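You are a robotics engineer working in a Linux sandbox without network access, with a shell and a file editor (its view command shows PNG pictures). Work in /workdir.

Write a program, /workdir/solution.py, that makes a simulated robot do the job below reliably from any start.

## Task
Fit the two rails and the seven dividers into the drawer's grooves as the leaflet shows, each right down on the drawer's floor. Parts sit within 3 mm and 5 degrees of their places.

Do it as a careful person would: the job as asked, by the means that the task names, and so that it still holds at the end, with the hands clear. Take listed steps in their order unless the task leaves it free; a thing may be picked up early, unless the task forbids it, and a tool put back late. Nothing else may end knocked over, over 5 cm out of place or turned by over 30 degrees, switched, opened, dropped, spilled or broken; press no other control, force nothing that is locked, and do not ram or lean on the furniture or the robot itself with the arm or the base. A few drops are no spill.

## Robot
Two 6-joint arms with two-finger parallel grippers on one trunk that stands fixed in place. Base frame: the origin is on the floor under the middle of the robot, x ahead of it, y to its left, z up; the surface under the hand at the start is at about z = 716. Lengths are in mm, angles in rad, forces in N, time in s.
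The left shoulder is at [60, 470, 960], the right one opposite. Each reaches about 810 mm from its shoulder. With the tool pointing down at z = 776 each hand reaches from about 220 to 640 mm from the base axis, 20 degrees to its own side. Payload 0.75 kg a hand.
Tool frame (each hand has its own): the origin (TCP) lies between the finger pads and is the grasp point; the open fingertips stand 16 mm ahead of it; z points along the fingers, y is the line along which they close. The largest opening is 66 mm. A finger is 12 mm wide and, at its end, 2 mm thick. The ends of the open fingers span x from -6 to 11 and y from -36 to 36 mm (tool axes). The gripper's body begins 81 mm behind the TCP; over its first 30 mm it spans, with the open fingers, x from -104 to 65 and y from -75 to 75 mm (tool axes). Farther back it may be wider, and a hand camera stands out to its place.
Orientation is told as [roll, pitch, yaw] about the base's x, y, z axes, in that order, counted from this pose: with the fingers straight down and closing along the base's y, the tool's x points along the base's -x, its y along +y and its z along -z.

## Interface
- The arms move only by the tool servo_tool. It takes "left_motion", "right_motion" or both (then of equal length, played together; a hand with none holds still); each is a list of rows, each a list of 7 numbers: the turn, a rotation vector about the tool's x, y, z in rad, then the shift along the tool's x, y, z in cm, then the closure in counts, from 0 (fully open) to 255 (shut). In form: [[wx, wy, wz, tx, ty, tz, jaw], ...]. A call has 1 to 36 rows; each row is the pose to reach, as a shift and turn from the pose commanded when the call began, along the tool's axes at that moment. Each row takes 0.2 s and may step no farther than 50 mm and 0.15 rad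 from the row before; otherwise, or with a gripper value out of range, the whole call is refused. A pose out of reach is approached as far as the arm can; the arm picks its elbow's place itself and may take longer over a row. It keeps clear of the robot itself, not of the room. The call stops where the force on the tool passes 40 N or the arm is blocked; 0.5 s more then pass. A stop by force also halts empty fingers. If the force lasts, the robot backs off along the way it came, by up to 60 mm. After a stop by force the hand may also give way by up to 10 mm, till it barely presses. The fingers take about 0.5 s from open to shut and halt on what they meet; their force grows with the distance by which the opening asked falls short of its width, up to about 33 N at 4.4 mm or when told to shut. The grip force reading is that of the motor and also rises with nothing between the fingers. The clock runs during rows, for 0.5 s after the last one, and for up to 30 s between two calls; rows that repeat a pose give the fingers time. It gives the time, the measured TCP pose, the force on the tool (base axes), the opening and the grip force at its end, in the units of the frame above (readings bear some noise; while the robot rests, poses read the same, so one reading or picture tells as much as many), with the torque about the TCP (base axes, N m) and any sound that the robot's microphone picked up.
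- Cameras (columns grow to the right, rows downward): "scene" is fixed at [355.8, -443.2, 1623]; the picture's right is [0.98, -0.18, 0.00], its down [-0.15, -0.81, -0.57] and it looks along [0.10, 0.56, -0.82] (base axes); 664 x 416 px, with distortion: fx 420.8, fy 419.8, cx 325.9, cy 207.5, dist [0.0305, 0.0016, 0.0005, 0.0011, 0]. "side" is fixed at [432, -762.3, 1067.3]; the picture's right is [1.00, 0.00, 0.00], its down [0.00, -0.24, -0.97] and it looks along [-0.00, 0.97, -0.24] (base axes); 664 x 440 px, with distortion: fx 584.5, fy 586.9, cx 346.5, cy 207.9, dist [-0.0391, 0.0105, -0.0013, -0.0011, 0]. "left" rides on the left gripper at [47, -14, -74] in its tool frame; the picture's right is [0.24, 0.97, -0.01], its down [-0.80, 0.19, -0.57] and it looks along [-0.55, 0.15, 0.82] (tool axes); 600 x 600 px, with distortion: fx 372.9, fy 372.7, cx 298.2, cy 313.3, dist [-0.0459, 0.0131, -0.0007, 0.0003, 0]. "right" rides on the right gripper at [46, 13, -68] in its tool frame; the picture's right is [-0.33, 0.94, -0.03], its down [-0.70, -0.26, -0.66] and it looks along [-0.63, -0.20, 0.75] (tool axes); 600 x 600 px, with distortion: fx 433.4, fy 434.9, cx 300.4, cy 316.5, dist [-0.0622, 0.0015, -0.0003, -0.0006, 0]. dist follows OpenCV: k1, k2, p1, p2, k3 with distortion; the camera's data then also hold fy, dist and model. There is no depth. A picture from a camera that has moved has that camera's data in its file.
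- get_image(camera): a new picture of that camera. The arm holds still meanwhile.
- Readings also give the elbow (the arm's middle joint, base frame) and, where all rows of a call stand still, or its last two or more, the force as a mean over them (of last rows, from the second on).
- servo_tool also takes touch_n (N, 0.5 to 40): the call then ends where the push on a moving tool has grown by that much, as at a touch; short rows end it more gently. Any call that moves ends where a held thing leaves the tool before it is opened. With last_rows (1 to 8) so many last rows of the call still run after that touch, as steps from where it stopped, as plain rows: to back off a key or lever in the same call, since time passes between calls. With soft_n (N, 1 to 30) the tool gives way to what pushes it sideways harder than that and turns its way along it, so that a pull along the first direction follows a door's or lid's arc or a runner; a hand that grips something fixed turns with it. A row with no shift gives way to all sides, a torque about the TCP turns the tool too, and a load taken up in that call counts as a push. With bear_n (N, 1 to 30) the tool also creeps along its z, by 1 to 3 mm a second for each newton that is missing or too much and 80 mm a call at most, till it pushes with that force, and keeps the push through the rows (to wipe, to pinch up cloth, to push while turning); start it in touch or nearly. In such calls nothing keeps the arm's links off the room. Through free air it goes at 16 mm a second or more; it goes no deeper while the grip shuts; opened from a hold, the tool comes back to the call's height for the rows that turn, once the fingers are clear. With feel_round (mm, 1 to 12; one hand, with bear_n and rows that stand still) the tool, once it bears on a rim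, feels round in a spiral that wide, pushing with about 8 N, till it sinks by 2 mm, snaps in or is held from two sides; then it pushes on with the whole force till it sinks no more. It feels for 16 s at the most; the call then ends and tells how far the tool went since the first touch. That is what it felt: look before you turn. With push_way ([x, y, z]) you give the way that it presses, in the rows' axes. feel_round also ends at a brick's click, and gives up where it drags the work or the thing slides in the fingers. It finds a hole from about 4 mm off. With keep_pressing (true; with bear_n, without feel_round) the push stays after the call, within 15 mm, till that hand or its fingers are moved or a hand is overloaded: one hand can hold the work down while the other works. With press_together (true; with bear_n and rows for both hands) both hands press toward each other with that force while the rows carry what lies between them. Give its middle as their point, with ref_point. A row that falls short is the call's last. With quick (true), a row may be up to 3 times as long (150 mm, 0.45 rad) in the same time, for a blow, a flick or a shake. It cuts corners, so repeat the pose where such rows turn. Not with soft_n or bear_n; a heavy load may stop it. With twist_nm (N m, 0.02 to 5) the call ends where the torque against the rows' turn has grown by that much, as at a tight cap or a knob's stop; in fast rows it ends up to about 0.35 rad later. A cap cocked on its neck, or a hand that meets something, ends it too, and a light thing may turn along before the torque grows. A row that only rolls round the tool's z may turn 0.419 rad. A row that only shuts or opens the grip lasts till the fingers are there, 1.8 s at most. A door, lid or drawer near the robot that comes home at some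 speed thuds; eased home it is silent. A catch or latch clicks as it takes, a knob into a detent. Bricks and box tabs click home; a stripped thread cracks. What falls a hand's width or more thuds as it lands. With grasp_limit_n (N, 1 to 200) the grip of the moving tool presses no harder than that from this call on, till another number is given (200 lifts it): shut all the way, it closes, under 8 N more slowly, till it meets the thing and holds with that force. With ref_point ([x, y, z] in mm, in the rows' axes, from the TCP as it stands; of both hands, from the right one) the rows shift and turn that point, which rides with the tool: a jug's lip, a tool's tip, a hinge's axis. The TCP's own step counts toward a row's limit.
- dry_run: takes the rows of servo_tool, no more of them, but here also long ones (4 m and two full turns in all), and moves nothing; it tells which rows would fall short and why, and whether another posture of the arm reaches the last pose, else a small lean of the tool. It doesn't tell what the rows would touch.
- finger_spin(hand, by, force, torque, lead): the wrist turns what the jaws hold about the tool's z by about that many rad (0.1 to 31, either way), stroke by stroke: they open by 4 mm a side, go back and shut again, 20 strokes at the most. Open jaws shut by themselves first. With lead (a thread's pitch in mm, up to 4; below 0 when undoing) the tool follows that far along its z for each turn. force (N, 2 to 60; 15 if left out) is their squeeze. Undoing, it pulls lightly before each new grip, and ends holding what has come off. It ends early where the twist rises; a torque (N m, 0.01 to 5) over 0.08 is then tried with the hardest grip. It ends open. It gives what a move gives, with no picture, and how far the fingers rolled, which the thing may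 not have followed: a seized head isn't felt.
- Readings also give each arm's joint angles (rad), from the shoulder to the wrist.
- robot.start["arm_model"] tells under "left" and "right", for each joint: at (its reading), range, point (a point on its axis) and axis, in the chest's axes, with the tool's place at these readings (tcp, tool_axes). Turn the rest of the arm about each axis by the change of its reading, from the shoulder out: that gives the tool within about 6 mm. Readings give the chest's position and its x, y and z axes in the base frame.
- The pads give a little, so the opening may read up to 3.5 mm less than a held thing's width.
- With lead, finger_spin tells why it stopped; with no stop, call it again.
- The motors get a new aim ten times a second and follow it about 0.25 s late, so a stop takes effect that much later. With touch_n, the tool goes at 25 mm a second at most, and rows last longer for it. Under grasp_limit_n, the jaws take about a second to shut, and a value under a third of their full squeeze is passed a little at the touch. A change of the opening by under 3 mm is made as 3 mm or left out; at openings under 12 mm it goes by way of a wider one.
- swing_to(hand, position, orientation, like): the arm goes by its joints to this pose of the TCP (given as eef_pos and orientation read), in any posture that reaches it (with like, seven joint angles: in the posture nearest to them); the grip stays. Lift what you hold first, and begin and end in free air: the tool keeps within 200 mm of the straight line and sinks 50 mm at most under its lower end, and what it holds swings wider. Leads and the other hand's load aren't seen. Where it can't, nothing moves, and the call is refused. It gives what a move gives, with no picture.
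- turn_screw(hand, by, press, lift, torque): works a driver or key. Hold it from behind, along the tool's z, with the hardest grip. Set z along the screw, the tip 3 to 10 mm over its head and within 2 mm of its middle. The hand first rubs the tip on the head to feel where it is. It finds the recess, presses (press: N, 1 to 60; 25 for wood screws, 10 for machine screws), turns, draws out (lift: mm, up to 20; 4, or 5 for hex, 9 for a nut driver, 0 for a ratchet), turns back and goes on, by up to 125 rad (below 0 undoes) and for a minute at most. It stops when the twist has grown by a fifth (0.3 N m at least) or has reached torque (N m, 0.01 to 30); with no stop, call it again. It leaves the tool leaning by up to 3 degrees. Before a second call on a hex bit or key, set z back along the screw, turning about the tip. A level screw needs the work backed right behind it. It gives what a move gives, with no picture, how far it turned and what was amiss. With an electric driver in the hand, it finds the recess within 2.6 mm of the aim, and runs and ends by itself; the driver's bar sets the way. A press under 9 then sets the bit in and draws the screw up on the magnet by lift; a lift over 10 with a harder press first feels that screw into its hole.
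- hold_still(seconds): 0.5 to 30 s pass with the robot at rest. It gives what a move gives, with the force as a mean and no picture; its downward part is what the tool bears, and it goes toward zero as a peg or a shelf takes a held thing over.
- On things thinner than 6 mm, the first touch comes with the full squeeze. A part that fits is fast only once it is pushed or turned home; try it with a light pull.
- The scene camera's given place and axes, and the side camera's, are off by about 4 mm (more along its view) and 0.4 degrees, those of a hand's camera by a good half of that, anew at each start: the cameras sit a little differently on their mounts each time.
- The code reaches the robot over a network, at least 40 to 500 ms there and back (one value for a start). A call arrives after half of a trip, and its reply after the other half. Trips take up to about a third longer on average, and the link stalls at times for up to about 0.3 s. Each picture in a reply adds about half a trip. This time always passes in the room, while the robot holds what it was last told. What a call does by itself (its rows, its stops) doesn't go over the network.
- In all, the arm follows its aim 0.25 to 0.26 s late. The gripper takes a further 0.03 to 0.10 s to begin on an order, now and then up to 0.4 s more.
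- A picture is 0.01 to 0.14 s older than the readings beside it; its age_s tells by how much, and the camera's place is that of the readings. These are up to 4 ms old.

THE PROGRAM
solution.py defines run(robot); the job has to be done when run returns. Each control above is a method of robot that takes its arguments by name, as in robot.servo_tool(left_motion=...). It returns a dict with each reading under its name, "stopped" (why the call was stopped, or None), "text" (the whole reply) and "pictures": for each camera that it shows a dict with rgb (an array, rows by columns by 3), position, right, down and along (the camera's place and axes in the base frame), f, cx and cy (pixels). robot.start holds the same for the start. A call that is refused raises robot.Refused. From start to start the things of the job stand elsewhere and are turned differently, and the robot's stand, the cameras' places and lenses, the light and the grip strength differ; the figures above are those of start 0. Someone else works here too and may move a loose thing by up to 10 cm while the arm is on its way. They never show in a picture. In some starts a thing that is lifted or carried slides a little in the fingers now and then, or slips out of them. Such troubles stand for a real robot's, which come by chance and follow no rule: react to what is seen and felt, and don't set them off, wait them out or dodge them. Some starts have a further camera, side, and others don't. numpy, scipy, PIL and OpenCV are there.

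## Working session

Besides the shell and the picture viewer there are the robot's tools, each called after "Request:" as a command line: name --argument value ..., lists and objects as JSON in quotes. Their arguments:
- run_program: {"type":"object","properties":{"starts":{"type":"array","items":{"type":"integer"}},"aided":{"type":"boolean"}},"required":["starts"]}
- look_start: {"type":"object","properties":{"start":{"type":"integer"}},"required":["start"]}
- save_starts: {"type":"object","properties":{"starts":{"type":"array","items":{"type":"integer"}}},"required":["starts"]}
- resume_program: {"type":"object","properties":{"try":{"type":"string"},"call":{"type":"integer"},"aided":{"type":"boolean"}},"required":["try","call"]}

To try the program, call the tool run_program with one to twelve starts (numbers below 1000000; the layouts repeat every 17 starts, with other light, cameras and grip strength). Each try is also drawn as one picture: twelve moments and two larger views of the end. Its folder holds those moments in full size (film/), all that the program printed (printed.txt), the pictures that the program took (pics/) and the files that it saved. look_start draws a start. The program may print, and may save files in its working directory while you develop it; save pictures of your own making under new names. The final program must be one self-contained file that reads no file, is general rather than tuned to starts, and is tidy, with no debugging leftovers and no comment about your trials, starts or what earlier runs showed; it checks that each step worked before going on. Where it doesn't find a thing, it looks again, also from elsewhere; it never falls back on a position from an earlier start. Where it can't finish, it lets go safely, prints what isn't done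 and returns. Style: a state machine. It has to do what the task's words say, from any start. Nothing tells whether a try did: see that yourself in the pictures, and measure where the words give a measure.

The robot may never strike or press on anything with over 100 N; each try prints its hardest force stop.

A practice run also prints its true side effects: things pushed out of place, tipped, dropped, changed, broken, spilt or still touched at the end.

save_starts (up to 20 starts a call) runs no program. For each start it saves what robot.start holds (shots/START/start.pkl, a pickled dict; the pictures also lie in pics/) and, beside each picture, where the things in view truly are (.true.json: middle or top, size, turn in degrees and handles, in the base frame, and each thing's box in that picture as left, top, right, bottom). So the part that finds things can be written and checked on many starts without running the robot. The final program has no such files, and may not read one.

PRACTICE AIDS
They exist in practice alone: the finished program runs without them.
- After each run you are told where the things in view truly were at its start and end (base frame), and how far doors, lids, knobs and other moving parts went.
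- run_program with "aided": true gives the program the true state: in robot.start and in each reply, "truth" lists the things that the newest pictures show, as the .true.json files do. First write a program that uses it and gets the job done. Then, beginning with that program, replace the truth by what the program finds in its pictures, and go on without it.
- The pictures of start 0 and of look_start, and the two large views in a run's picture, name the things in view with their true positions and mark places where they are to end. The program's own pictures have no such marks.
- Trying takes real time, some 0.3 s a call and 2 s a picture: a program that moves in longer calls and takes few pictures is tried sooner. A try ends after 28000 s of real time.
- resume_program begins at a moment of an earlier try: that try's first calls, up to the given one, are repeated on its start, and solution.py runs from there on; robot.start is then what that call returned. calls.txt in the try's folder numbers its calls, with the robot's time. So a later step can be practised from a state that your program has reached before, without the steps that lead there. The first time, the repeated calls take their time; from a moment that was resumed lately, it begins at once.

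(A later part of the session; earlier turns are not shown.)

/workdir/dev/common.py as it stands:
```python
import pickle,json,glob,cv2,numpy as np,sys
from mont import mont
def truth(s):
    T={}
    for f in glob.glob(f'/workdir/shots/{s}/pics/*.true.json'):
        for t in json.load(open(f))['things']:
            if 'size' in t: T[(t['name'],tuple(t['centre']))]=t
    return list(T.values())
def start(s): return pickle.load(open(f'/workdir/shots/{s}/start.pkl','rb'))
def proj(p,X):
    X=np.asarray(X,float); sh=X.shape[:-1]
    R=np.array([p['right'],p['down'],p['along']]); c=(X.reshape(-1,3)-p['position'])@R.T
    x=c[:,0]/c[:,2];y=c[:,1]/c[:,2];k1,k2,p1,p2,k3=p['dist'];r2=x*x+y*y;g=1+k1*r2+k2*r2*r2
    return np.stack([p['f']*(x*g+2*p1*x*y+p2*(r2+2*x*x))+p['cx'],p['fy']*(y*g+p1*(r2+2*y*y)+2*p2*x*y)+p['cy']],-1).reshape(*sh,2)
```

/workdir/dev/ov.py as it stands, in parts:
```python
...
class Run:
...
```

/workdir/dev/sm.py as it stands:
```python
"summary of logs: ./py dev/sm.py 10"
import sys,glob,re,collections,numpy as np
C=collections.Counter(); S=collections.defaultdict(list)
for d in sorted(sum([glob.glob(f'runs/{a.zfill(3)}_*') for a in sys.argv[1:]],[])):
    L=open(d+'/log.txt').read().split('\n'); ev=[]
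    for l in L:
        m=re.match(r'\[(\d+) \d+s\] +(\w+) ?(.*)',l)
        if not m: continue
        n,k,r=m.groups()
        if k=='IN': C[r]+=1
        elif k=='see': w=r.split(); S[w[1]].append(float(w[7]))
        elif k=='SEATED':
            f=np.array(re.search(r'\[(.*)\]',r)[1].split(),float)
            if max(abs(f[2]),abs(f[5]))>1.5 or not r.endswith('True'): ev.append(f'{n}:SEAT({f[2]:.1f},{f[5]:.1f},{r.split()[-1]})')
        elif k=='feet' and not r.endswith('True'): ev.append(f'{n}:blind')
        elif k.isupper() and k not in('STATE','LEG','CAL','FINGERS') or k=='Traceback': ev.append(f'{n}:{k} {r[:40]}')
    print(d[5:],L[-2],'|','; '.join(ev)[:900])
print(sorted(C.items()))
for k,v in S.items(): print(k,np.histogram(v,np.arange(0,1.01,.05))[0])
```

Request:
run_program --starts '[103,104,106,107,108,109,110,113,114,116,117,118]'

```text
start 103: the program ran to its end; ended at 1070 s after 498 calls; force stops 0; side effects: none; picture: runs/011_start103/film.png
truly, at the start (base frame, mm): grooved rail middle [396.0, 365.0, 752.0], turned 27.0 degrees; grooved rail middle [376.0, 443.0, 752.0], turned -172.0 degrees; long divider middle [376.0, -129.0, 752.0], turned 98.0 degrees; long divider middle [383.0, -180.0, 752.0], turned 98.0 degrees; short divider middle [521.0, -108.0, 752.0], turned 98.0 degrees; short divider middle [513.0, -146.0, 752.0], turned 97.0 degrees; short divider middle [533.0, -193.0, 752.0], turned 90.0 degrees; medium divider middle [387.0, -208.0, 752.0], turned 88.0 degrees; medium divider middle [398.0, -284.0, 752.0], turned 98.0 degrees; cutlery drawer middle [420.0, 135.0, 776.0], turned -82.0 degrees; drawer job board middle [423.0, 113.0, 727.0], turned -82.0 degrees; drawer leaflet middle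 [692.0, 152.0, 917.0], turned -82.0 degrees
truly, at the end (base frame, mm): grooved rail middle [464.0, 118.0, 762.0], turned -82.0 degrees; grooved rail middle [400.0, 110.0, 762.0], turned 98.0 degrees; long divider middle [343.0, 150.0, 762.0], turned -81.0 degrees; long divider middle [364.0, 9.0, 762.0], turned -82.0 degrees; short divider middle [446.0, 20.0, 762.0], turned 98.0 degrees; short divider middle [432.0, 114.0, 762.0], turned -83.0 degrees; short divider middle [419.0, 208.0, 762.0], turned -83.0 degrees; medium divider middle [499.0, 171.0, 762.0], turned -82.0 degrees; medium divider middle [513.0, 77.0, 762.0], turned -81.0 degrees; cutlery drawer middle [420.0, 135.0, 776.0], turned -82.0 degrees; drawer job board middle [423.0, 113.0, 727.0], turned -82.0 degrees; work light middle [237.0, -591.0, 883.0], turned -36.0 degrees; work light battery middle [158.0, -705.0, 1029.0], turned -36.0 degrees
truly, parts that move: work light switch turns from -25 (shut) to 25 (open) degrees: 25 at the start, 25 to 25 on the way, 25 at the end
All parts are fitted.

start 104: the program ran to its end; ended at 594 s after 278 calls; force stops 1, the hardest at 40 N; side effects: dv long1 is still touched; picture: runs/011_start104/film.png
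truly, at the start (base frame, mm): grooved rail middle [425.0, 308.0, 764.0], turned 178.0 degrees; grooved rail middle [411.0, 388.0, 764.0], turned 158.0 degrees; long divider middle [328.0, -171.0, 764.0], turned 88.0 degrees; long divider middle [326.0, -222.0, 764.0], turned 88.0 degrees; short divider middle [472.0, -176.0, 764.0], turned -92.0 degrees; short divider middle [470.0, -227.0, 764.0], turned 88.0 degrees; short divider middle [477.0, -293.0, 764.0], turned 88.0 degrees; medium divider middle [324.0, -273.0, 764.0], turned 88.0 degrees; medium divider middle [307.0, -307.0, 764.0], turned 99.0 degrees; cutlery drawer middle [416.0, 75.0, 788.0], turned -92.0 degrees; drawer job board middle [415.0, 53.0, 740.0], turned -92.0 degrees; drawer leaflet middle [687.0, 43.0, 930.0], turned -92.0 degrees; drawer leaflet riser middle [688.0, 43.0, 762.0], turned -92.0 degrees; work light switch middle [92.0, -621.0, 1074.0], turned to 25.0 degrees (shut -25.0, open 25.0)
truly, at the end (base frame, mm): grooved rail middle [456.0, 51.0, 774.0], turned -92.0 degrees; grooved rail middle [393.0, 53.0, 774.0], turned 88.0 degrees; long divider middle [266.0, 336.0, 1005.0], turned -90.0 degrees; long divider middle [326.0, -222.0, 764.0], turned 88.0 degrees; short divider middle [472.0, -177.0, 764.0], turned -92.0 degrees; short divider middle [470.0, -228.0, 764.0], turned 88.0 degrees; short divider middle [478.0, -294.0, 764.0], turned 88.0 degrees; medium divider middle [324.0, -273.0, 764.0], turned 88.0 degrees; medium divider middle [307.0, -307.0, 764.0], turned 99.0 degrees; work light switch middle [92.0, -621.0, 1074.0], turned to 25.0 degrees (shut -25.0, open 25.0); cutlery drawer middle [417.0, 74.0, 788.0], turned -92.0 degrees; drawer job board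 middle [416.0, 53.0, 740.0], turned -92.0 degrees; work light middle [107.0, -607.0, 896.0], turned -46.0 degrees
truly, parts that move: work light switch turns from -25 (shut) to 25 (open) degrees: 25 at the start, 25 to 25 on the way, 25 at the end
the left arm was stopped: stopped in row 4 (left hand): the force on the tool passed its limit at 40 N (the readings are from after the stop); the commanded pose is now the measured one
the left arm does not reach
the left arm does not reach
the left arm does not reach
the left arm does not reach
the left arm does not reach
the left arm does not reach
the left arm does not reach
Not done: long divider in groove 2, long divider in groove 5, short divider in groove 1, short divider in groove 3, short divider in groove 5, medium divider in groove 2, medium divider in groove 4

start 106: the program ran to its end; ended at 962 s after 468 calls; force stops 0; side effects: none; picture: runs/011_start106/film.png
truly, at the start (base frame, mm): grooved rail middle [472.0, 245.0, 766.0], turned 158.0 degrees; grooved rail middle [495.0, 306.0, 766.0], turned 172.0 degrees; long divider middle [325.0, -265.0, 766.0], turned 82.0 degrees; long divider middle [323.0, -297.0, 766.0], turned 82.0 degrees; short divider middle [477.0, -266.0, 766.0], turned 82.0 degrees; short divider middle [470.0, -318.0, 766.0], turned 82.0 degrees; short divider middle [462.0, -370.0, 766.0], turned 82.0 degrees; medium divider middle [316.0, -349.0, 766.0], turned 82.0 degrees; medium divider middle [315.0, -384.0, 766.0], turned 86.0 degrees; cutlery drawer middle [449.0, -3.0, 790.0], turned -98.0 degrees; drawer job board middle [446.0, -25.0, 741.0], turned -98.0 degrees; drawer leaflet middle [714.0, -65.0, 931.0], turned -98.0 degrees
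truly, at the end (base frame, mm): grooved rail middle [487.0, -31.0, 776.0], turned 81.0 degrees; grooved rail middle [423.0, -22.0, 776.0], turned -98.0 degrees; long divider middle [380.0, 33.0, 776.0], turned -99.0 degrees; long divider middle [358.0, -108.0, 776.0], turned 81.0 degrees; short divider middle [469.0, 68.0, 776.0], turned -98.0 degrees; short divider middle [441.0, -121.0, 776.0], turned 81.0 degrees; short divider middle [455.0, -26.0, 776.0], turned -98.0 degrees; medium divider middle [536.0, 10.0, 776.0], turned -99.0 degrees; medium divider middle [521.0, -84.0, 776.0], turned -99.0 degrees; drawer job board middle [446.0, -25.0, 741.0], turned -98.0 degrees; cutlery drawer middle [450.0, -3.0, 790.0], turned -99.0 degrees
truly, parts that move: work light switch turns from -25 (shut) to 25 (open) degrees: 25 at the start, 25 to 25 on the way, 25 at the end
All parts are fitted.

start 107: the program ran to its end; ended at 1080 s after 536 calls; force stops 0; side effects: none; picture: runs/011_start107/film.png
truly, at the start (base frame, mm): grooved rail middle [499.0, 299.0, 759.0], turned -19.0 degrees; grooved rail middle [517.0, 362.0, 759.0], turned 176.0 degrees; long divider middle [398.0, -246.0, 759.0], turned 76.0 degrees; long divider middle [388.0, -278.0, 759.0], turned 86.0 degrees; short divider middle [545.0, -234.0, 759.0], turned 86.0 degrees; short divider middle [542.0, -289.0, 759.0], turned 86.0 degrees; short divider middle [534.0, -364.0, 759.0], turned 74.0 degrees; medium divider middle [384.0, -333.0, 759.0], turned 86.0 degrees; medium divider middle [366.0, -405.0, 759.0], turned 85.0 degrees; cutlery drawer middle [494.0, 37.0, 784.0], turned -94.0 degrees; drawer job board middle [493.0, 14.0, 733.0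], turned -94.0 degrees; work light switch middle [148.0, -650.0, 1066.0], turned to 25.0 degrees (shut -25.0, open 25.0); drawer leaflet middle [764.0, -5.0, 922.0], turned -94.0 degrees
truly, at the end (base frame, mm): grooved rail middle [468.0, 15.0, 769.0], turned 86.0 degrees; grooved rail middle [536.0, 11.0, 769.0], turned -94.0 degrees; long divider middle [419.0, 69.0, 769.0], turned 86.0 degrees; long divider middle [409.0, -80.0, 769.0], turned 86.0 degrees; short divider middle [502.0, 13.0, 769.0], turned 86.0 degrees; short divider middle [509.0, 112.0, 769.0], turned -94.0 degrees; short divider middle [495.0, -86.0, 769.0], turned 87.0 degrees; medium divider middle [584.0, 57.0, 769.0], turned -94.0 degrees; medium divider middle [576.0, -42.0, 769.0], turned 86.0 degrees; work light switch middle [148.0, -650.0, 1066.0], turned to 25.0 degrees (shut -25.0, open 25.0); cutlery drawer middle [495.0, 37.0, 784.0], turned -94.0 degrees; work light middle [164.0, -636.0, 888.0], turned -48.0 degrees
truly, parts that move: work light switch turns from -25 (shut) to 25 (open) degrees: 25 at the start, 25 to 25 on the way, 25 at the end; work light battery release button slides from 0 (shut) to 3 (open) mm: -0 at the start, -0 to -0 on the way, -0 at the end
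All parts are fitted.

start 108: the program ran to its end; ended at 129 s after 59 calls; force stops 0; side effects: none; picture: runs/011_start108/film.png
truly, at the start (base frame, mm): grooved rail middle [437.0, 321.0, 758.0], turned -174.0 degrees; grooved rail middle [436.0, 400.0, 758.0], turned 169.0 degrees; long divider middle [410.0, -165.0, 758.0], turned 96.0 degrees; long divider middle [409.0, -191.0, 758.0], turned 90.0 degrees; short divider middle [566.0, -148.0, 758.0], turned 97.0 degrees; short divider middle [547.0, -182.0, 758.0], turned 89.0 degrees; short divider middle [553.0, -232.0, 758.0], turned 91.0 degrees; medium divider middle [421.0, -266.0, 758.0], turned 96.0 degrees; medium divider middle [431.0, -331.0, 758.0], turned 96.0 degrees; cutlery drawer middle [462.0, 90.0, 781.0], turned -84.0 degrees; drawer job board middle [464.0, 69.0, 734.0], turned -84.0 degrees; work light switch middle [241.0, -646.0, 1068.0], turned to 25.0 degrees (shut -25.0, open 25.0); drawer leaflet middle [736.0, 101.0, 924.0], turned -85.0 degrees
truly, at the end (base frame, mm): grooved rail middle [437.0, 321.0, 758.0], turned -174.0 degrees; grooved rail middle [436.0, 400.0, 758.0], turned 169.0 degrees; long divider middle [410.0, -165.0, 758.0], turned 96.0 degrees; long divider middle [409.0, -191.0, 758.0], turned 90.0 degrees; short divider middle [566.0, -148.0, 758.0], turned 97.0 degrees; short divider middle [547.0, -182.0, 758.0], turned 89.0 degrees; short divider middle [553.0, -232.0, 758.0], turned 91.0 degrees; medium divider middle [421.0, -266.0, 758.0], turned 96.0 degrees; medium divider middle [431.0, -331.0, 758.0], turned 96.0 degrees; work light switch middle [241.0, -646.0, 1068.0], turned to 25.0 degrees (shut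 -25.0, open 25.0); cutlery drawer middle [462.0, 90.0, 781.0], turned -84.0 degrees; work light middle [254.0, -629.0, 890.0], turned -38.0 degrees; work light battery release button middle [117.0, -711.0, 1036.0], slid to -0.0 (shut 0.0, open 3.0); work light battery middle [170.0, -740.0, 1036.0], turned -38.0 degrees; drawer job board middle [464.0, 69.0, 734.0], turned -84.0 degrees
truly, parts that move: work light switch turns from -25 (shut) to 25 (open) degrees: 25 at the start, 25 to 25 on the way, 25 at the end; work light battery release button slides from 0 (shut) to 3 (open) mm: -0 at the start, -0 to -0 on the way, -0 at the end
the rail part slipped out of the left hand
Not done: rail 2, rail 1, long divider in groove 2, long divider in groove 5, short divider in groove 1, short divider in groove 3, short divider in groove 5, medium divider in groove 2, medium divider in groove 4

start 109: the program ran to its end; ended at 951 s after 452 calls; force stops 0; side effects: none; picture: runs/011_start109/film.png
truly, at the start (base frame, mm): grooved rail middle [518.0, 206.0, 768.0], turned 166.0 degrees; grooved rail middle [526.0, 278.0, 768.0], turned 155.0 degrees; long divider middle [299.0, -273.0, 768.0], turned 62.0 degrees; long divider middle [308.0, -308.0, 768.0], turned 76.0 degrees; short divider middle [462.0, -313.0, 768.0], turned 79.0 degrees; short divider middle [452.0, -343.0, 768.0], turned 76.0 degrees; short divider middle [445.0, -380.0, 768.0], turned 75.0 degrees; medium divider middle [306.0, -340.0, 768.0], turned 69.0 degrees; medium divider middle [279.0, -382.0, 768.0], turned 88.0 degrees; cutlery drawer middle [461.0, -27.0, 792.0], turned -104.0 degrees; drawer job board middle [455.0, -49.0, 743.0], turned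 -104.0 degrees; drawer leaflet middle [719.0, -114.0, 932.0], turned -104.0 degrees
truly, at the end (base frame, mm): grooved rail middle [433.0, -42.0, 778.0], turned 76.0 degrees; grooved rail middle [496.0, -58.0, 778.0], turned 76.0 degrees; long divider middle [395.0, 16.0, 778.0], turned 76.0 degrees; long divider middle [361.0, -123.0, 778.0], turned 76.0 degrees; short divider middle [442.0, -143.0, 778.0], turned 76.0 degrees; short divider middle [464.0, -50.0, 778.0], turned -104.0 degrees; short divider middle [488.0, 42.0, 778.0], turned -104.0 degrees; medium divider middle [548.0, -22.0, 778.0], turned -104.0 degrees; medium divider middle [526.0, -114.0, 778.0], turned -104.0 degrees; drawer job board middle [456.0, -49.0, 743.0], turned -104.0 degrees; work light switch middle [3.0, -645.0, 1077.0], turned to 25.0 degrees (shut -25.0, open 25.0); cutlery drawer middle [462.0, -27.0, 792.0], turned -104.0 degrees
truly, parts that move: work light switch turns from -25 (shut) to 25 (open) degrees: 25 at the start, 25 to 25 on the way, 25 at the end
All parts are fitted.

start 110: the program ran to its end; ended at 880 s after 419 calls; force stops 0; side effects: none; picture: runs/011_start110/film.png
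truly, at the start (base frame, mm): grooved rail middle [347.0, 306.0, 759.0], turned -169.0 degrees; grooved rail middle [344.0, 381.0, 759.0], turned -150.0 degrees; long divider middle [363.0, -200.0, 759.0], turned 101.0 degrees; long divider middle [369.0, -229.0, 759.0], turned 88.0 degrees; short divider middle [509.0, -172.0, 759.0], turned 101.0 degrees; short divider middle [513.0, -245.0, 759.0], turned 102.0 degrees; short divider middle [538.0, -292.0, 759.0], turned 109.0 degrees; medium divider middle [383.0, -304.0, 759.0], turned 101.0 degrees; medium divider middle [398.0, -371.0, 759.0], turned 99.0 degrees; cutlery drawer middle [394.0, 68.0, 783.0], turned -79.0 degrees; drawer job board middle [398.0, 46.0, 734.0], turned -79.0 degrees; drawer leaflet middle [665.0, 99.0, 923.0], turned -79.0 degrees; drawer leaflet riser middle [666.0, 99.0, 755.0], turned -79.0 degrees
truly, at the end (base frame, mm): grooved rail middle [439.0, 54.0, 768.0], turned 101.0 degrees; grooved rail middle [375.0, 42.0, 768.0], turned 101.0 degrees; long divider middle [343.0, -62.0, 768.0], turned 101.0 degrees; long divider middle [316.0, 79.0, 768.0], turned -79.0 degrees; short divider middle [407.0, 48.0, 768.0], turned 101.0 degrees; short divider middle [426.0, -46.0, 768.0], turned 100.0 degrees; short divider middle [388.0, 143.0, 768.0], turned -79.0 degrees; medium divider middle [472.0, 110.0, 768.0], turned 101.0 degrees; medium divider middle [490.0, 16.0, 768.0], turned -78.0 degrees; cutlery drawer middle [394.0, 69.0, 783.0], turned -79.0 degrees; drawer job board middle [398.0, 46.0, 734.0], turned -79.0 degrees; work light middle [249.0, -667.0, 889.0], turned -33.0 degrees
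truly, parts that move: work light switch turns from -25 (shut) to 25 (open) degrees: 25 at the start, 25 to 25 on the way, 25 at the end
All parts are fitted.

start 113: the program ran to its end; ended at 752 s after 353 calls; force stops 0; side effects: none; picture: runs/011_start113/film.png
truly, at the start (base frame, mm): grooved rail middle [389.0, 438.0, 762.0], turned -168.0 degrees; grooved rail middle [373.0, 510.0, 762.0], turned -168.0 degrees; long divider middle [416.0, -84.0, 762.0], turned 102.0 degrees; long divider middle [428.0, -138.0, 762.0], turned 102.0 degrees; short divider middle [567.0, -52.0, 762.0], turned 102.0 degrees; short divider middle [574.0, -129.0, 762.0], turned 118.0 degrees; short divider middle [590.0, -158.0, 762.0], turned 102.0 degrees; medium divider middle [449.0, -167.0, 762.0], turned 113.0 degrees; medium divider middle [465.0, -223.0, 762.0], turned 89.0 degrees; cutlery drawer middle [442.0, 194.0, 787.0], turned -78.0 degrees; drawer job board middle [447.0, 171.0, 736.0], turned -78.0 degrees; drawer leaflet middle [713.0, 229.0, 925.0], turned -78.0 degrees
truly, at the end (base frame, mm): grooved rail middle [489.0, 181.0, 772.0], turned 102.0 degrees; grooved rail middle [423.0, 167.0, 772.0], turned 102.0 degrees; long divider middle [361.0, 204.0, 772.0], turned -77.0 degrees; long divider middle [393.0, 59.0, 772.0], turned 103.0 degrees; short divider middle [567.0, -52.0, 762.0], turned 102.0 degrees; short divider middle [574.0, -129.0, 762.0], turned 117.0 degrees; short divider middle [446.0, 291.0, 775.0], turned 12.0 degrees; medium divider middle [449.0, -167.0, 762.0], turned 113.0 degrees; medium divider middle [465.0, -223.0, 762.0], turned 89.0 degrees; work light switch middle [302.0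, -563.0, 1069.0], turned to 25.0 degrees (shut -25.0, open 25.0); cutlery drawer middle [443.0, 194.0, 787.0], turned -78.0 degrees; work light battery release button middle [186.0, -642.0, 1037.0], slid to -0.0 (shut 0.0, open 3.0); work light middle [313.0, -545.0, 891.0], turned -32.0 degrees; work light battery middle [243.0, -665.0, 1037.0], turned -32.0 degrees; drawer job board middle [447.0, 171.0, 736.0], turned -78.0 degrees; drawer leaflet middle [713.0, 229.0, 925.0], turned -78.0 degrees
truly, parts that move: work light switch turns from -25 (shut) to 25 (open) degrees: 25 at the start, 25 to 25 on the way, 25 at the end; work light battery release button slides from 0 (shut) to 3 (open) mm: -0 at the start, -0 to -0 on the way, -0 at the end
Not done: short divider in groove 1, short divider in groove 3, short divider in groove 5, medium divider in groove 2, medium divider in groove 4

start 114: the program ran to its end; ended at 1134 s after 481 calls; force stops 0; side effects: none; picture: runs/011_start114/film.png
truly, at the start (base frame, mm): grooved rail middle [383.0, 396.0, 764.0], turned -169.0 degrees; grooved rail middle [370.0, 464.0, 764.0], turned -169.0 degrees; long divider middle [395.0, -91.0, 764.0], turned 101.0 degrees; long divider middle [405.0, -140.0, 764.0], turned 101.0 degrees; short divider middle [542.0, -80.0, 764.0], turned 94.0 degrees; short divider middle [552.0, -136.0, 764.0], turned 95.0 degrees; short divider middle [555.0, -164.0, 764.0], turned 101.0 degrees; medium divider middle [404.0, -169.0, 764.0], turned 112.0 degrees; medium divider middle [424.0, -240.0, 764.0], turned 101.0 degrees; cutlery drawer middle [426.0, 168.0, 787.0], turned -79.0 degrees; drawer job board middle [430.0, 146.0, 740.0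], turned -79.0 degrees; drawer leaflet middle [691.0, 214.0, 930.0], turned -80.0 degrees
truly, at the end (base frame, mm): grooved rail middle [469.0, 154.0, 774.0], turned 101.0 degrees; grooved rail middle [408.0, 143.0, 774.0], turned 101.0 degrees; long divider middle [351.0, 179.0, 774.0], turned -79.0 degrees; long divider middle [377.0, 42.0, 774.0], turned 101.0 degrees; short divider middle [422.0, 239.0, 774.0], turned -80.0 degrees; short divider middle [456.0, 57.0, 774.0], turned 100.0 degrees; short divider middle [439.0, 148.0, 774.0], turned -80.0 degrees; medium divider middle [501.0, 207.0, 774.0], turned -80.0 degrees; medium divider middle [518.0, 116.0, 774.0], turned -79.0 degrees; work light switch middle [266.0, -584.0, 1074.0], turned to 25.0 degrees (shut -25.0, open 25.0); cutlery drawer middle [427.0, 168.0, 787.0], turned -79.0 degrees; work light middle [277.0, -566.0, 896.0], turned -33.0 degrees; drawer job board middle [430.0, 146.0, 740.0], turned -79.0 degrees; drawer leaflet middle [691.0, 214.0, 930.0], turned -80.0 degrees
truly, parts that move: work light switch turns from -25 (shut) to 25 (open) degrees: 25 at the start, 25 to 25 on the way, 25 at the end
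All parts are fitted.

start 116: the program ran to its end; ended at 1137 s after 524 calls; force stops 0; side effects: dv medium1 is still touched; picture: runs/011_start116/film.png
truly, at the start (base frame, mm): grooved rail middle [633.0, 227.0, 756.0], turned 167.0 degrees; grooved rail middle [650.0, 299.0, 756.0], turned 167.0 degrees; long divider middle [413.0, -268.0, 756.0], turned 82.0 degrees; long divider middle [419.0, -306.0, 756.0], turned 77.0 degrees; short divider middle [581.0, -289.0, 756.0], turned 77.0 degrees; short divider middle [567.0, -319.0, 756.0], turned 77.0 degrees; short divider middle [577.0, -375.0, 756.0], turned 87.0 degrees; medium divider middle [412.0, -342.0, 756.0], turned 71.0 degrees; medium divider middle [379.0, -390.0, 756.0], turned 81.0 degrees; cutlery drawer middle [575.0, -15.0, 780.0], turned -103.0 degrees; drawer job board middle [570.0, -37.0, 730.0], turned -103.0 degrees
truly, at the end (base frame, mm): grooved rail middle [546.0, -33.0, 765.0], turned 77.0 degrees; grooved rail middle [612.0, -49.0, 765.0], turned 77.0 degrees; long divider middle [507.0, 28.0, 765.0], turned -104.0 degrees; long divider middle [473.0, -116.0, 765.0], turned -104.0 degrees; short divider middle [557.0, -137.0, 765.0], turned 76.0 degrees; short divider middle [579.0, -40.0, 765.0], turned 76.0 degrees; short divider middle [603.0, 56.0, 765.0], turned -104.0 degrees; medium divider middle [70.0, -127.0, 858.0], turned 149.0 degrees; medium divider middle [380.0, -390.0, 756.0], turned 81.0 degrees; work light middle [139.0, -625.0, 885.0], turned -57.0 degrees
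truly, parts that move: work light battery release button slides from 0 (shut) to 3 (open) mm: -0 at the start, -0 to -0 on the way, -0 at the end; work light switch turns from -25 (shut) to 25 (open) degrees: 25 at the start, 25 to 25 on the way, 25 at the end
the left arm was stopped: None
the left arm does not reach
the left arm does not reach
the left arm does not reach
the left arm does not reach
the left arm does not reach
Not done: medium divider in groove 2, medium divider in groove 4

start 117: the program ran to its end; ended at 158 s after 61 calls; force stops 0; side effects: none; picture: runs/011_start117/film.png
truly, at the start (base frame, mm): grooved rail middle [405.0, 279.0, 766.0], turned 173.0 degrees; grooved rail middle [415.0, 353.0, 766.0], turned 173.0 degrees; long divider middle [259.0, -223.0, 766.0], turned 83.0 degrees; long divider middle [239.0, -305.0, 766.0], turned 80.0 degrees; short divider middle [412.0, -242.0, 766.0], turned 83.0 degrees; short divider middle [405.0, -297.0, 766.0], turned 83.0 degrees; short divider middle [389.0, -373.0, 766.0], turned 77.0 degrees; medium divider middle [245.0, -332.0, 766.0], turned 83.0 degrees; medium divider middle [239.0, -386.0, 766.0], turned 83.0 degrees; cutlery drawer middle [375.0, 31.0, 791.0], turned -97.0 degrees; drawer job board middle [372.0, 8.0, 740.0], turned -97.0 degrees; drawer leaflet middle [642.0, -25.0, 929.0], turned -97.0 degrees; drawer leaflet riser middle [643.0, -25.0, 761.0], turned -97.0 degrees
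truly, at the end (base frame, mm): grooved rail middle [404.0, 280.0, 766.0], turned 173.0 degrees; grooved rail middle [415.0, 353.0, 766.0], turned 173.0 degrees; long divider middle [259.0, -223.0, 766.0], turned 83.0 degrees; long divider middle [239.0, -305.0, 766.0], turned 80.0 degrees; short divider middle [412.0, -242.0, 766.0], turned 83.0 degrees; short divider middle [405.0, -297.0, 766.0], turned 83.0 degrees; short divider middle [389.0, -373.0, 766.0], turned 77.0 degrees; medium divider middle [245.0, -332.0, 766.0], turned 83.0 degrees; medium divider middle [239.0, -386.0, 766.0], turned 83.0 degrees; cutlery drawer middle [375.0, 31.0, 791.0], turned -97.0 degrees; work light switch middle [-7.0, -637.0, 1073.0], turned to 25.0 degrees (shut -25.0, open 25.0); drawer job board middle [372.0, 8.0, 740.0], turned -97.0 degrees
truly, parts that move: work light switch turns from -25 (shut) to 25 (open) degrees: 25 at the start, 25 to 25 on the way, 25 at the end
the rail part slipped out of the left hand
Not done: rail 2, rail 1, long divider in groove 2, long divider in groove 5, short divider in groove 1, short divider in groove 3, short divider in groove 5, medium divider in groove 2, medium divider in groove 4

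start 118: the program ran to its end; ended at 1002 s after 439 calls; force stops 0; side effects: none; picture: runs/011_start118/film.png
truly, at the start (base frame, mm): grooved rail middle [519.0, 179.0, 768.0], turned 159.0 degrees; grooved rail middle [516.0, 261.0, 768.0], turned 172.0 degrees; long divider middle [337.0, -287.0, 768.0], turned 84.0 degrees; long divider middle [339.0, -337.0, 768.0], turned 85.0 degrees; short divider middle [484.0, -306.0, 768.0], turned 80.0 degrees; short divider middle [493.0, -380.0, 768.0], turned 82.0 degrees; short divider middle [494.0, -418.0, 768.0], turned 78.0 degrees; medium divider middle [335.0, -411.0, 768.0], turned 82.0 degrees; medium divider middle [312.0, -484.0, 768.0], turned 91.0 degrees; cutlery drawer middle [470.0, -56.0, 792.0], turned -98.0 degrees; drawer job board middle [467.0, -79.0, 742.0], turned -98.0 degrees; work light switch middle [75.0, -716.0, 1075.0], turned to 25.0 degrees (shut -25.0, open 25.0)
truly, at the end (base frame, mm): grooved rail middle [443.0, -75.0, 778.0], turned 82.0 degrees; grooved rail middle [509.0, -84.0, 778.0], turned 82.0 degrees; long divider middle [398.0, -19.0, 778.0], turned -98.0 degrees; long divider middle [377.0, -165.0, 778.0], turned 82.0 degrees; short divider middle [490.0, 18.0, 778.0], turned 82.0 degrees; short divider middle [462.0, -176.0, 778.0], turned 82.0 degrees; short divider middle [476.0, -79.0, 778.0], turned 82.0 degrees; medium divider middle [545.0, -139.0, 778.0], turned -98.0 degrees; medium divider middle [558.0, -42.0, 778.0], turned -98.0 degrees; drawer job board middle [467.0, -79.0, 742.0], turned -98.0 degrees; cutlery drawer middle [470.0, -56.0, 792.0], turned -98.0 degrees; work light switch middle [75.0, -716.0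, 1075.0], turned to 25.0 degrees (shut -25.0, open 25.0)
truly, parts that move: work light switch turns from -25 (shut) to 25 (open) degrees: 25 at the start, 25 to 25 on the way, 25 at the end
All parts are fitted.
```

```bash
cd /workdir; ./py dev/sm.py 11 | cut -c1-520; ./lg 11 108 50 59 | tail -9; ./lg 11 117 54 59 | grep "TEXT\|width"
```

```text
011_start103 [498 1070s] real 1297.87 cpu 143.25 | 174:ROCK long 6; 212:ROCK long 6; 322:ROCK short 6; 325:ROCK short 12; 473:ROCK medium 6; 476:ROCK medium 12; 479:ROCK medium 20
011_start104 [278 594s] real 800.49 cpu 87.59 | 77:MISSED rail 1; 104:MISSED rail 1; 163:SEAT(-3.4,-1.3,True); 227:ROCK long 6; 231:ROCK long 12; 233:TEXT servo_tool stopped in row 4 (left hand):; 233:TROUBLE the left arm was stopped: stopped in row; 234:TEXT hold_still None ['stops so far: 1, the h; 235:TEXT swing_to None ['stops so far: 1, the har; 236:TEXT servo_tool None ['stops so far: 1, the h; 237:TEXT servo_tool None ['stops so far: 1, the h; 238:TEXT servo_tool None ['stops so far: 1, the h; 239:TEXT servo
011_start106 [468 962s] real 1263.70 cpu 134.91 | 102:ROCK rail 6; 105:ROCK rail 12; 314:ROCK short 6; 317:ROCK short 12; 410:ROCK medium 6; 413:ROCK medium 12; 416:ROCK medium 20; 425:SEAT(1.8,1.5,True)
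011_start107 [536 1080s] real 1432.30 cpu 159.45 | 75:ROCK rail 6; 114:ROCK rail 6; 201:MISSED long 1; 327:ROCK short 6; 373:MISSED short 1; 450:MISSED medium 0
011_start108 [59 129s] real 127.23 cpu 21.54 | 52:TEXT servo_tool stopped in row 6 (left hand):; 52:TROUBLE the rail part slipped out of the left ha
011_start109 [452 950s] real 1241.72 cpu 122.79 | 90:ROCK rail 6; 177:ROCK long 6; 180:ROCK long 12; 274:ROCK short 6; 310:ROCK short 6; 313:ROCK short 12; 316:ROCK short 20; 359:SEAT(-2.9,-3.8,True); 429:ROCK medium 6; 432:ROCK medium 12; 435:ROCK medium 20
011_start110 [419 880s] real 1067.60 cpu 118.99 | 161:SEAT(-1.2,-2.9,True); 247:SEAT(-3.9,-4.1,True)
011_start113 [353 752s] real 864.70 cpu 106.65 | 212:ROCK long 6; 215:ROCK long 12; 276:blind; 276:ROCK short 6; 279:blind; 279:ROCK short 12; 282:blind; 282:ROCK short 20; 285:blind; 291:SEAT(-0.0,-0.0,False); 295:SEAT(-0.0,-0.0,False); 295:PRESS True; 308:SEAT(-0.0,-0.0,False); 312:SEAT(-0.0,-0.0,False); 312:PRESS True; 323:SEAT(-0.0,-0.0,False); 328:SEAT(0.0,0.0,False); 328:PRESS True; 340:SEAT(-0.0,-0.0,False); 344:SEAT(-0.0,-0.0,False); 344:PRESS True
011_start114 [481 1134s] real 1324.67 cpu 138.17 | 353:ROCK short 6; 407:ROCK medium 6; 410:ROCK medium 12
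011_start116 [524 1137s] real 1437.06 cpu 136.73 | 93:ROCK rail 6; 355:SEAT(-3.6,-3.1,True); 453:MISSED medium 1; 454:TROUBLE the left arm was stopped: None; 462:blind; 491:ROCK medium 6; 495:ROCK medium 12; 498:ROCK medium 20; 501:STUCK ; 502:TROUBLE the left arm does not reach; 504:TROUBLE the left arm does not reach; 506:TROUBLE the left arm does not reach; 508:TROUBLE the left arm does not reach; 510:TROUBLE the left arm does not reach
011_start117 [61 158s] real 151.72 cpu 23.55 | 54:TEXT servo_tool stopped in row 6 (left hand):; 54:TROUBLE the rail part slipped out of the left ha
011_start118 [439 1002s] real 1172.78 cpu 127.45 | 169:ROCK long 6; 322:ROCK short 6; 417:SEAT(-4.1,-4.3,True)
[('long 0 0', 17), ('long 0 1.50', 3), ('long 1 0', 17), ('long 1 1.50', 1), ('long 1 4', 1), ('medium 0 0', 12), ('medium 0 1.50', 3), ('medium 0 4', 1), ('medium 1 0', 9), ('medium 1 1.50', 4), ('medium 1 2.50', 1), ('medium 1 4', 1), ('rail 0 0', 22), ('rail 1 0', 19), ('rail 1 4', 1), ('short 0 0', 11), ('short 0 1.50', 14), ('short 0 2.50', 1), ('short 1 0', 18), ('short 1 1.50', 4), ('short 1 2.50', 3)]
drawer [  0   0   0   0   0   0   3   4  14  54 120 368 372 346 102  57  39   7
   1   0]
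rail [ 21  16  15  26  21  69  73 111 174 257 294 366 226 248  84  54  11   4
   1   2]
long [ 0  2  0  1  1  4  2  7 21 34 49 67 36 59 37 27 11  1  0  2]
short [ 1  3  2  2  2  6 16  9 23 48 87 99 65 74 40 27 10  3  0  0]
medium [ 0  1  0  1  4  1  4 10 15 19 29 62 41 91 32 29 13  2  1  0]
[50 113s] grasp miss [-0.15 -0.18 -0.94 3.38 -3.23 -2.46]
[51 114s] width 10.10
[52 116s] TEXT servo_tool stopped in row 6 (left hand): the held thing left the tool; the commanded pose is now the measured one ['stopped in row 6 (left hand): the held thing left the tool; the comma
[52 116s] TROUBLE the rail part slipped out of the left hand
[52 116s] STATE note_drop rail 2
[57 120s] STATE finish rail 2
[59 129s] STATE report rail 2
[59 129s] real 127.23 cpu 21.54
[54 142s] TEXT servo_tool stopped in row 6 (left hand): the held thing left the tool; the commanded pose is now the measured one ['stopped in row 6 (left hand): the held thing left the tool; the comma
```

```bash
cd /workdir && ./py - <<'E'
from ov import *
for r,n in (('011_108',52),('011_117',54)):
    R=Run(r)
    for i in (n-2,n-1,n,n+1):
        nm,k,o=R.C[i]; print(nm,o['time'],o['left_eef_pos'],o['left_grip_width'],o['left_gripper_force'],[l for l in o['text'].split('\n') if not l.startswith(('left','right','chest','time'))])
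    print(np.round(R.C[n-1][1]['left_motion'],1)[:,5])
E
./lg 11 113 255 292 | grep -v "miss\|STATE" | cut -c1-170; echo; ./lg 11 104 212 243 | grep -v "miss\|so far"| cut -c1-170
```

```text
servo_tool 114.2 [470.4, 327.7, 773.4] 10.1 32.8 []
servo_tool 116.4 [469.3, 328.3, 831.8] 0.0 25.4 ['stopped in row 6 (left hand): the held thing left the tool; the commanded pose is now the measured one']
hold_still 117.5 [470.4, 328.0, 831.4] 0.0 26.8 []
swing_to 118.4 [469.1, 328.5, 828.4] 0.0 25.8 []
[ -1.   -2.5  -3.8  -5.3  -6.8  -8.3  -9.8 -10.7 -11.1 -11.3 -11.4 -11.5 -11.6]
servo_tool 139.9 [429.2, 275.3, 780.3] 11.1 25.1 []
servo_tool 142.5 [428.5, 277.1, 846.9] 0.0 17.4 ['stopped in row 6 (left hand): the held thing left the tool; the commanded pose is now the measured one']
hold_still 143.9 [428.5, 277.1, 846.9] 0.0 17.8 []
swing_to 145.0 [427.4, 277.6, 843.9] 0.0 17.3 []
[ -1.   -2.5  -3.8  -5.3  -6.8  -8.3  -9.8 -10.7 -11.2 -11.4 -11.5 -11.6 -11.6]
[256 552s] jolt short 0.02 0.44 [ 0.08 0.99 -13.53 39.28 -2.07 -16.83]
[257 552s] jolt short 0.46 0.56 [ -0.15 -0.75 -0.19 -40.75 14.96 15.76]
[257 552s] feet [-1.68 -0.6 58.31 -1.69 -0.52 57.3 ] over rims [8.65 7.63] in hand [ -0.12 -0.06 -14.53 0.84 12.51 4.78] True
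[260 556s] feet [ 1.53 -0.19 55.02 0.98 -0.19 63.18] over rims [ 5.36 13.51] in hand [ -0.06 -0.1 -14.36 0.76 9.24 4.05] True
[263 560s] feet [ 2.82 -1.19 45.91 2.2 -1.27 54.53] over rims [-3.76 4.87] in hand [ -0.02 -0.09 -14.28 1.13 6.13 4.99] True
[263 560s] IN short 0 0
[264 564s] slid [ 2.66 -0.02 45.45 2.03 0.15 54.14]
[267 567s] feet [ 3.21 -0.61 46.38 3.03 -0.43 51.05] over rims [-3.28 1.38] in hand [ 0.03 -0.07 -13.61 11.23 -1.05 6.37] True
[269 573s] jolt short 0.37 0.55 [ 0.94 0.47 0.11 34.95 -82.73 10.69]
[270 573s] jolt short 0.49 0.64 [ -0.3 -0.15 6.74 -16.69 5.04 6.02]
[270 573s] feet [ 3.08 -1.68 49.42 2.48 -0.51 57.89] over rims [-0.24 8.23] in hand [ 0.23 -0.22 -6.54 29.4 -78.73 24.95] True
[273 581s] feet [-5.21 -1.77 41.66 -5.28 -1.39 44.64] over rims [-8.01 -5.02] in hand [ 0.24 -0.24 -6.63 32.51 -79.16 26.63] True
[273 581s] IN short 1 2.50
[276 586s] feet [ 3.05 -2.35 15.67 3.05 -1.99 16.3 ] over rims [-33.99 -33.36] in hand [ 0.23 -0.23 -6.63 32.5 -79.21 26.59] False
[276 586s] ROCK short 6
[279 592s] feet [ 4.96 -2.04 13.18 4.95 -1.94 14.29] over rims [-36.48 -35.38] in hand [ 0.24 -0.24 -6.63 32.46 -79.26 26.55] False
[279 592s] ROCK short 12
[282 599s] feet [ 8.1 -2.48 8.8 8.08 -1.81 10.08] over rims [-40.86 -39.58] in hand [ 0.24 -0.23 -6.63 32.43 -79.28 26.51] False
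[282 599s] ROCK short 20
[285 606s] feet [10.78 -2.91 1.36 10.75 -2.3 3.26] over rims [-48.31 -46.4 ] in hand [ 0.25 -0.23 -6.64 32.45 -79.31 26.52] False
[291 614s] SEATED short divider in groove 1 [-0. -0. -0. -0. -0. -0.] False

[212 444s] slid [ 2.26 0.68 51.19 2.26 1.12 51.57]
[214 447s] jolt long 0.37 0.49 [ 0.38 0.07 0.52 8.17 -92.69 3.73]
[215 447s] feet [ 2.96 -0.59 38.4 2.54 0.24 47.24] over rims [-17.31 0.95] in hand [ -0.18 0.12 1.88 7.53 -103.45 7.87] True
[217 453s] jolt long 0.23 0.44 [ 0.47 0.07 0.27 6.64 -140.1 3.32]
[218 453s] feet [ 4.09 -0.05 34.38 3.14 -0.55 47.57] over rims [-21.34 1.29] in hand [ 0.01 0.12 2.29 5.71 -246.34 9.61] True
[220 461s] jolt long 0.25 0.40 [ 0.06 0.23 0.13 -1.14 -163.07 -11.72]
[221 461s] feet [ 4.85 -0.14 31.82 3.53 -0.99 47.26] over rims [-23.9 0.97] in hand [ -0.04 0.14 2.31 3.4 -407.87 -2.86] True
[224 470s] jolt long 0.22 0.57 [ -0.79 0.04 -3.43 3.98 -80.97 6.92]
[224 470s] feet [ 1.5 -0.14 29.29 1.14 0.17 37.35] over rims [-26.43 -8.93] in hand [ 0.56 0.21 -0.84 5.68 -489.78 5.19] True
[224 470s] IN long 1 4
[224 470s] STATE lower long divider in groove 2
[227 475s] jolt long 0.18 0.44 [ 3.5 0.47 7.44 -3.35 -131.78 4.98]
[227 475s] feet [ 9.03 -1.21 22.44 8.44 -0.17 32.75] over rims [-33.28 -13.54] in hand [ 0.26 0.55 7.1 3. -604.14 8.96] True
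[227 475s] ROCK long 6
[231 485s] jolt long 0.12 0.55 [ -0.64 0.34 10.62 -3.1 -152.4 10.91]
[231 485s] feet [11.07 -1.6 23.11 9.98 0.52 37.04] over rims [-32.61 -9.25] in hand [ -6. 0.82 15.26 -2.45 -753.08 18.94] True
[231 485s] ROCK long 12
[233 496s] TEXT servo_tool stopped in row 4 (left hand): the force on the tool passed its limit at 40 N (the readings are from after the stop); the commanded pose is now 
[233 496s] TROUBLE the left arm was stopped: stopped in row 4 (left hand): the force on the tool passed its limit at 40 N (the readings are from after the stop); the comm
[233 496s] STATE back_off long divider in groove 2
[237 502s] STATE carry long divider in groove 2
[241 511s] jolt long 0.16 0.59 [ 0.22 0.02 10.25 -0.21 -201.4 14.8 ]
[241 511s] feet [ 6.47 -0.26 73.18 4.58 1.39 91.62] over rims [17.46 45.34] in hand [ -12.44 0.83 22.67 -6.75 -950.98 34.07] True
[241 511s] STATE align long divider in groove 2
```

```bash
cd /workdir && f(){ ./lg 11 $1 $2 $3 $4 | grep -v "miss\|STATE\|drawer\|rail n" | sed 's/over rims \[[^]]*\]//' | cut -c1-150; echo; }; f 103 470 488; f 109 308 325;  f 109 427 444; f 118 410 417 all; f 110 240 247 all; grep -h inspected runs/011*/log.txt
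```

```text
[470 991s] feet [-0.52 0.22 43.1 -0.52 0.6 42.99]  in hand [ 0.79 0.21 -1.7 0.39 10.56 1.92] True
[470 991s] IN medium 1 0
[473 996s] feet [-0.2 0.11 1.56 -0.2 0.38 0.78]  in hand [ 1.01 0.28 -0.91 0.01 18.78 3.46] True
[473 996s] ROCK medium 6
[476 1003s] feet [-0.04 0.36 1.88 -0.04 0.51 0.94]  in hand [ 0.95 0.32 -0.59 -3.92 24.93 5.88] True
[476 1003s] ROCK medium 12
[479 1010s] feet [-0.97 0.66 1.62 -0.98 1.27 0.56]  in hand [ 1.02 0.33 -0.3 -12. 33.93 8.52] True
[479 1010s] ROCK medium 20
[482 1018s] feet [-1.19 0.57 1.76 -1.2 1.17 0.49]  in hand [ 1.41 0.33 0.45 -17.02 40.17 7.76] True
[488 1026s] SEATED medium divider in groove 4 [-0.37 0.2 0.88 -0.37 0.5 0.03] True

[310 654s] feet [0.4 1.48 3.66 0.4 1.56 3.47]  in hand [ 0.47 -0.09 0.93 8.51 3.03 2.49] True
[310 654s] ROCK short 6
[313 661s] feet [1.02 1.61 2.91 1.02 1.85 3.4 ]  in hand [ 0.44 -0.08 0.68 4.82 -1.24 2.89] True
[313 661s] ROCK short 12
[316 668s] feet [1.49 2.18 1.91 1.48 2.44 3. ]  in hand [ 0.12 -0.07 0.82 3.52 -11.15 4.7 ] True
[316 668s] ROCK short 20
[319 674s] jolt short 0.43 0.60 [ -0.89 -0.01 2.55 -4.73 -13.26 0.4 ]
[319 674s] feet [1.83 1.98 2.32 1.82 1.99 3.72]  in hand [ -0.76 -0.11 3.82 0.03 -28.16 4.21] True
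[325 683s] SEATED short divider in groove 3 [0.56 0.5 0.41 0.56 0.53 0.81] True
[325 683s] LEG short divider in groove 5 right 0.02 grasp [ 0. 0. -2.18 0. -0. 0. ] from [ 464.1 -313.27 768.16] to slot gap 0

[429 885s] feet [-0.79 -0.47 2.11 -0.79 -0.75 1.49]  in hand [ 1.42 -0.02 3.01 -3.57 10.67 -1.43] True
[429 885s] ROCK medium 6
[432 892s] feet [-1. -0.86 1.92 -1. -1.16 1.1 ]  in hand [ 1.47 -0.01 2.94 -1.87 13.22 -2.27] True
[432 892s] ROCK medium 12
[435 898s] feet [-2.08 -1.56 1.89 -2.09 -1.86 0.98]  in hand [ 0.96 0.01 3.66 1.12 13.11 -3.53] True
[435 898s] ROCK medium 20
[438 905s] jolt medium 0.20 0.65 [ 0. 0.02 4.22 6.9 7.02 -6.52]
[438 905s] feet [-2.81 -0.12 2.46 -2.82 -1.09 1.51]  in hand [ 1.79 0.01 8.14 7.92 8.87 -10.68] True
[444 914s] SEATED medium divider in groove 4 [-0.05 -0.21 0.58 -0.05 -0.17 0.48] True

[410 900s] jolt rail 0.31 0.82 [ -0. 0.03 -9.73 -18.99 -4.55 0.01]
[410 900s] see left short n 50 sup 0.51 merit 0.50 [ 0.01 -0.05 1.89 1.62 -20.24 -1.33]
[410 900s] see left short n 48 sup 0.46 merit 0.34 [ 0.07 0.19 1.43 -2.84 -22.61 0.9 ]
[410 900s] see left short n 72 sup 0.47 merit 0.31 [-0.01 -0.02 0.34 0.24 7.23 0.93]
[410 900s] see left medium n 58 sup 0.17 merit 0.17 [ 0.02 0.09 1. -0.58 9.59 2.75]
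[410 900s] see left medium n 69 sup 0.46 merit 0.20 [ 0.02 0.05 0.83 -0.44 3.56 0.49]
[411 907s] viewpoint right 1.11 1.00 [ 0.34 -1.06 2.3 2.15 1.06 -2.52] doubt 0.87
[413 914s] jolt rail -0.16 0.36 [ 0.08 0.03 11.11 11.66 4.12 -0.1 ]
[413 914s] see right long n 153 sup 0.76 merit 0.75 [ 0. -0.01 -1.93 0.1 -8.12 0.28]
[413 914s] see right long n 227 sup 0.78 merit 0.75 [ 0.63 -0.36 0.4 6.05 -12.82 -2.23]
[413 914s] see right short n 88 sup 0.36 merit 0.34 [ 0.06 0.02 -0.06 0.32 0.2 -0.2 ]
[413 914s] see right short n 109 sup 0.71 merit 0.54 [ 0.07 -0.03 -0.03 0.86 2. -1.75]
[413 914s] see right short n 118 sup 0.71 merit 0.51 [-0.07 0.4 0.27 -5.56 -5.45 4.3 ]
[413 914s] see right medium n 95 sup 0.69 merit 0.53 [-0. -0.01 1. -0.11 5.21 0.18]
[413 914s] see right medium n 99 sup 0.68 merit 0.52 [ 0. -0.03 1.55 1.5 5.24 0.18]
[413 914s] inspected [ 1.51 1.34 -1.55 1.04 2.29 1.99 0.71 1.22 1.77]
[414 922s] viewpoint left 1.74 1.00 [-0.61 -0.65 0.89 -0.47 1.07 1.98] doubt 0.88
[417 929s] see left short n 245 sup 0.74 merit 0.71 [ 0.02 0.13 -4.14 -1.65 3.59 0.53]
[417 929s] SEATED short divider in groove 1 [-0.07 0.05 -4.1 -0.07 0.08 -4.32] True

[240 512s] see right short n 77 sup 0.25 merit 0.25 [ 0.04 0.15 0.07 2.33 -5.12 1.19]
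[241 512s] see left short n 138 sup 0.55 merit 0.50 [-0.03 -0.05 -0.03 -1.82 -0.81 1.41]
[241 512s] feet [ 0.55 0.05 -0.03 0.55 0.03 0.33]  in hand [ 0.29 0.12 -0.24 -0.2 -1.73 1.07] True
[246 520s] see right short n 118 sup 0.44 merit 0.42 [-0. -0.06 -3.8 0.64 1.03 -0.08]
[247 520s] see left short n 377 sup 0.39 merit 0.37 [ 0.03 0.38 -0.19 -4.65 1.42 -0.17]
[247 520s] SEATED short divider in groove 1 [-0.03 0.22 -3.88 -0.03 0.21 -4.07] True
[247 520s] LEG short divider in groove 3 right 0.31 grasp [ 8.17 0. -1.99 0. -0.32 0. ] from [ 506.11 -170.77 757.78] to slot gap 0

[495 1058s] inspected [0.21 0.13 0.01 0.4  0.01 0.73 0.6  0.01 0.8 ]
[466 952s] inspected [ 0.18  0.3   0.41 -3.47  0.71  0.43  0.83  0.03 -0.63]
[534 1072s] inspected [-0.01  0.11  0.39 -2.3   0.24 -2.87 -1.02 -0.   -0.36]
[450 941s] inspected [ 0.44  0.3   0.17  0.27 -2.24  0.65 -0.23 -0.59  0.05]
[417 871s] inspected [ 0.9   1.31 -2.36  0.15 -1.16  0.36  0.38  0.16  0.23]
[479 1125s] inspected [ 0.12  0.3   0.74  0.73  0.82  0.08  0.95 -0.13 -0.75]
[413 914s] inspected [ 1.51  1.34 -1.55  1.04  2.29  1.99  0.71  1.22  1.77]
[423 950s] inspected [ 0.24  2.13  2.34 -2.29  0.4   0.16 -2.   -0.   -0.38]
[437 993s] inspected [ 0.04 -0.06 -0.    0.48 -0.    0.47  0.59 -0.14 -0.58]
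```

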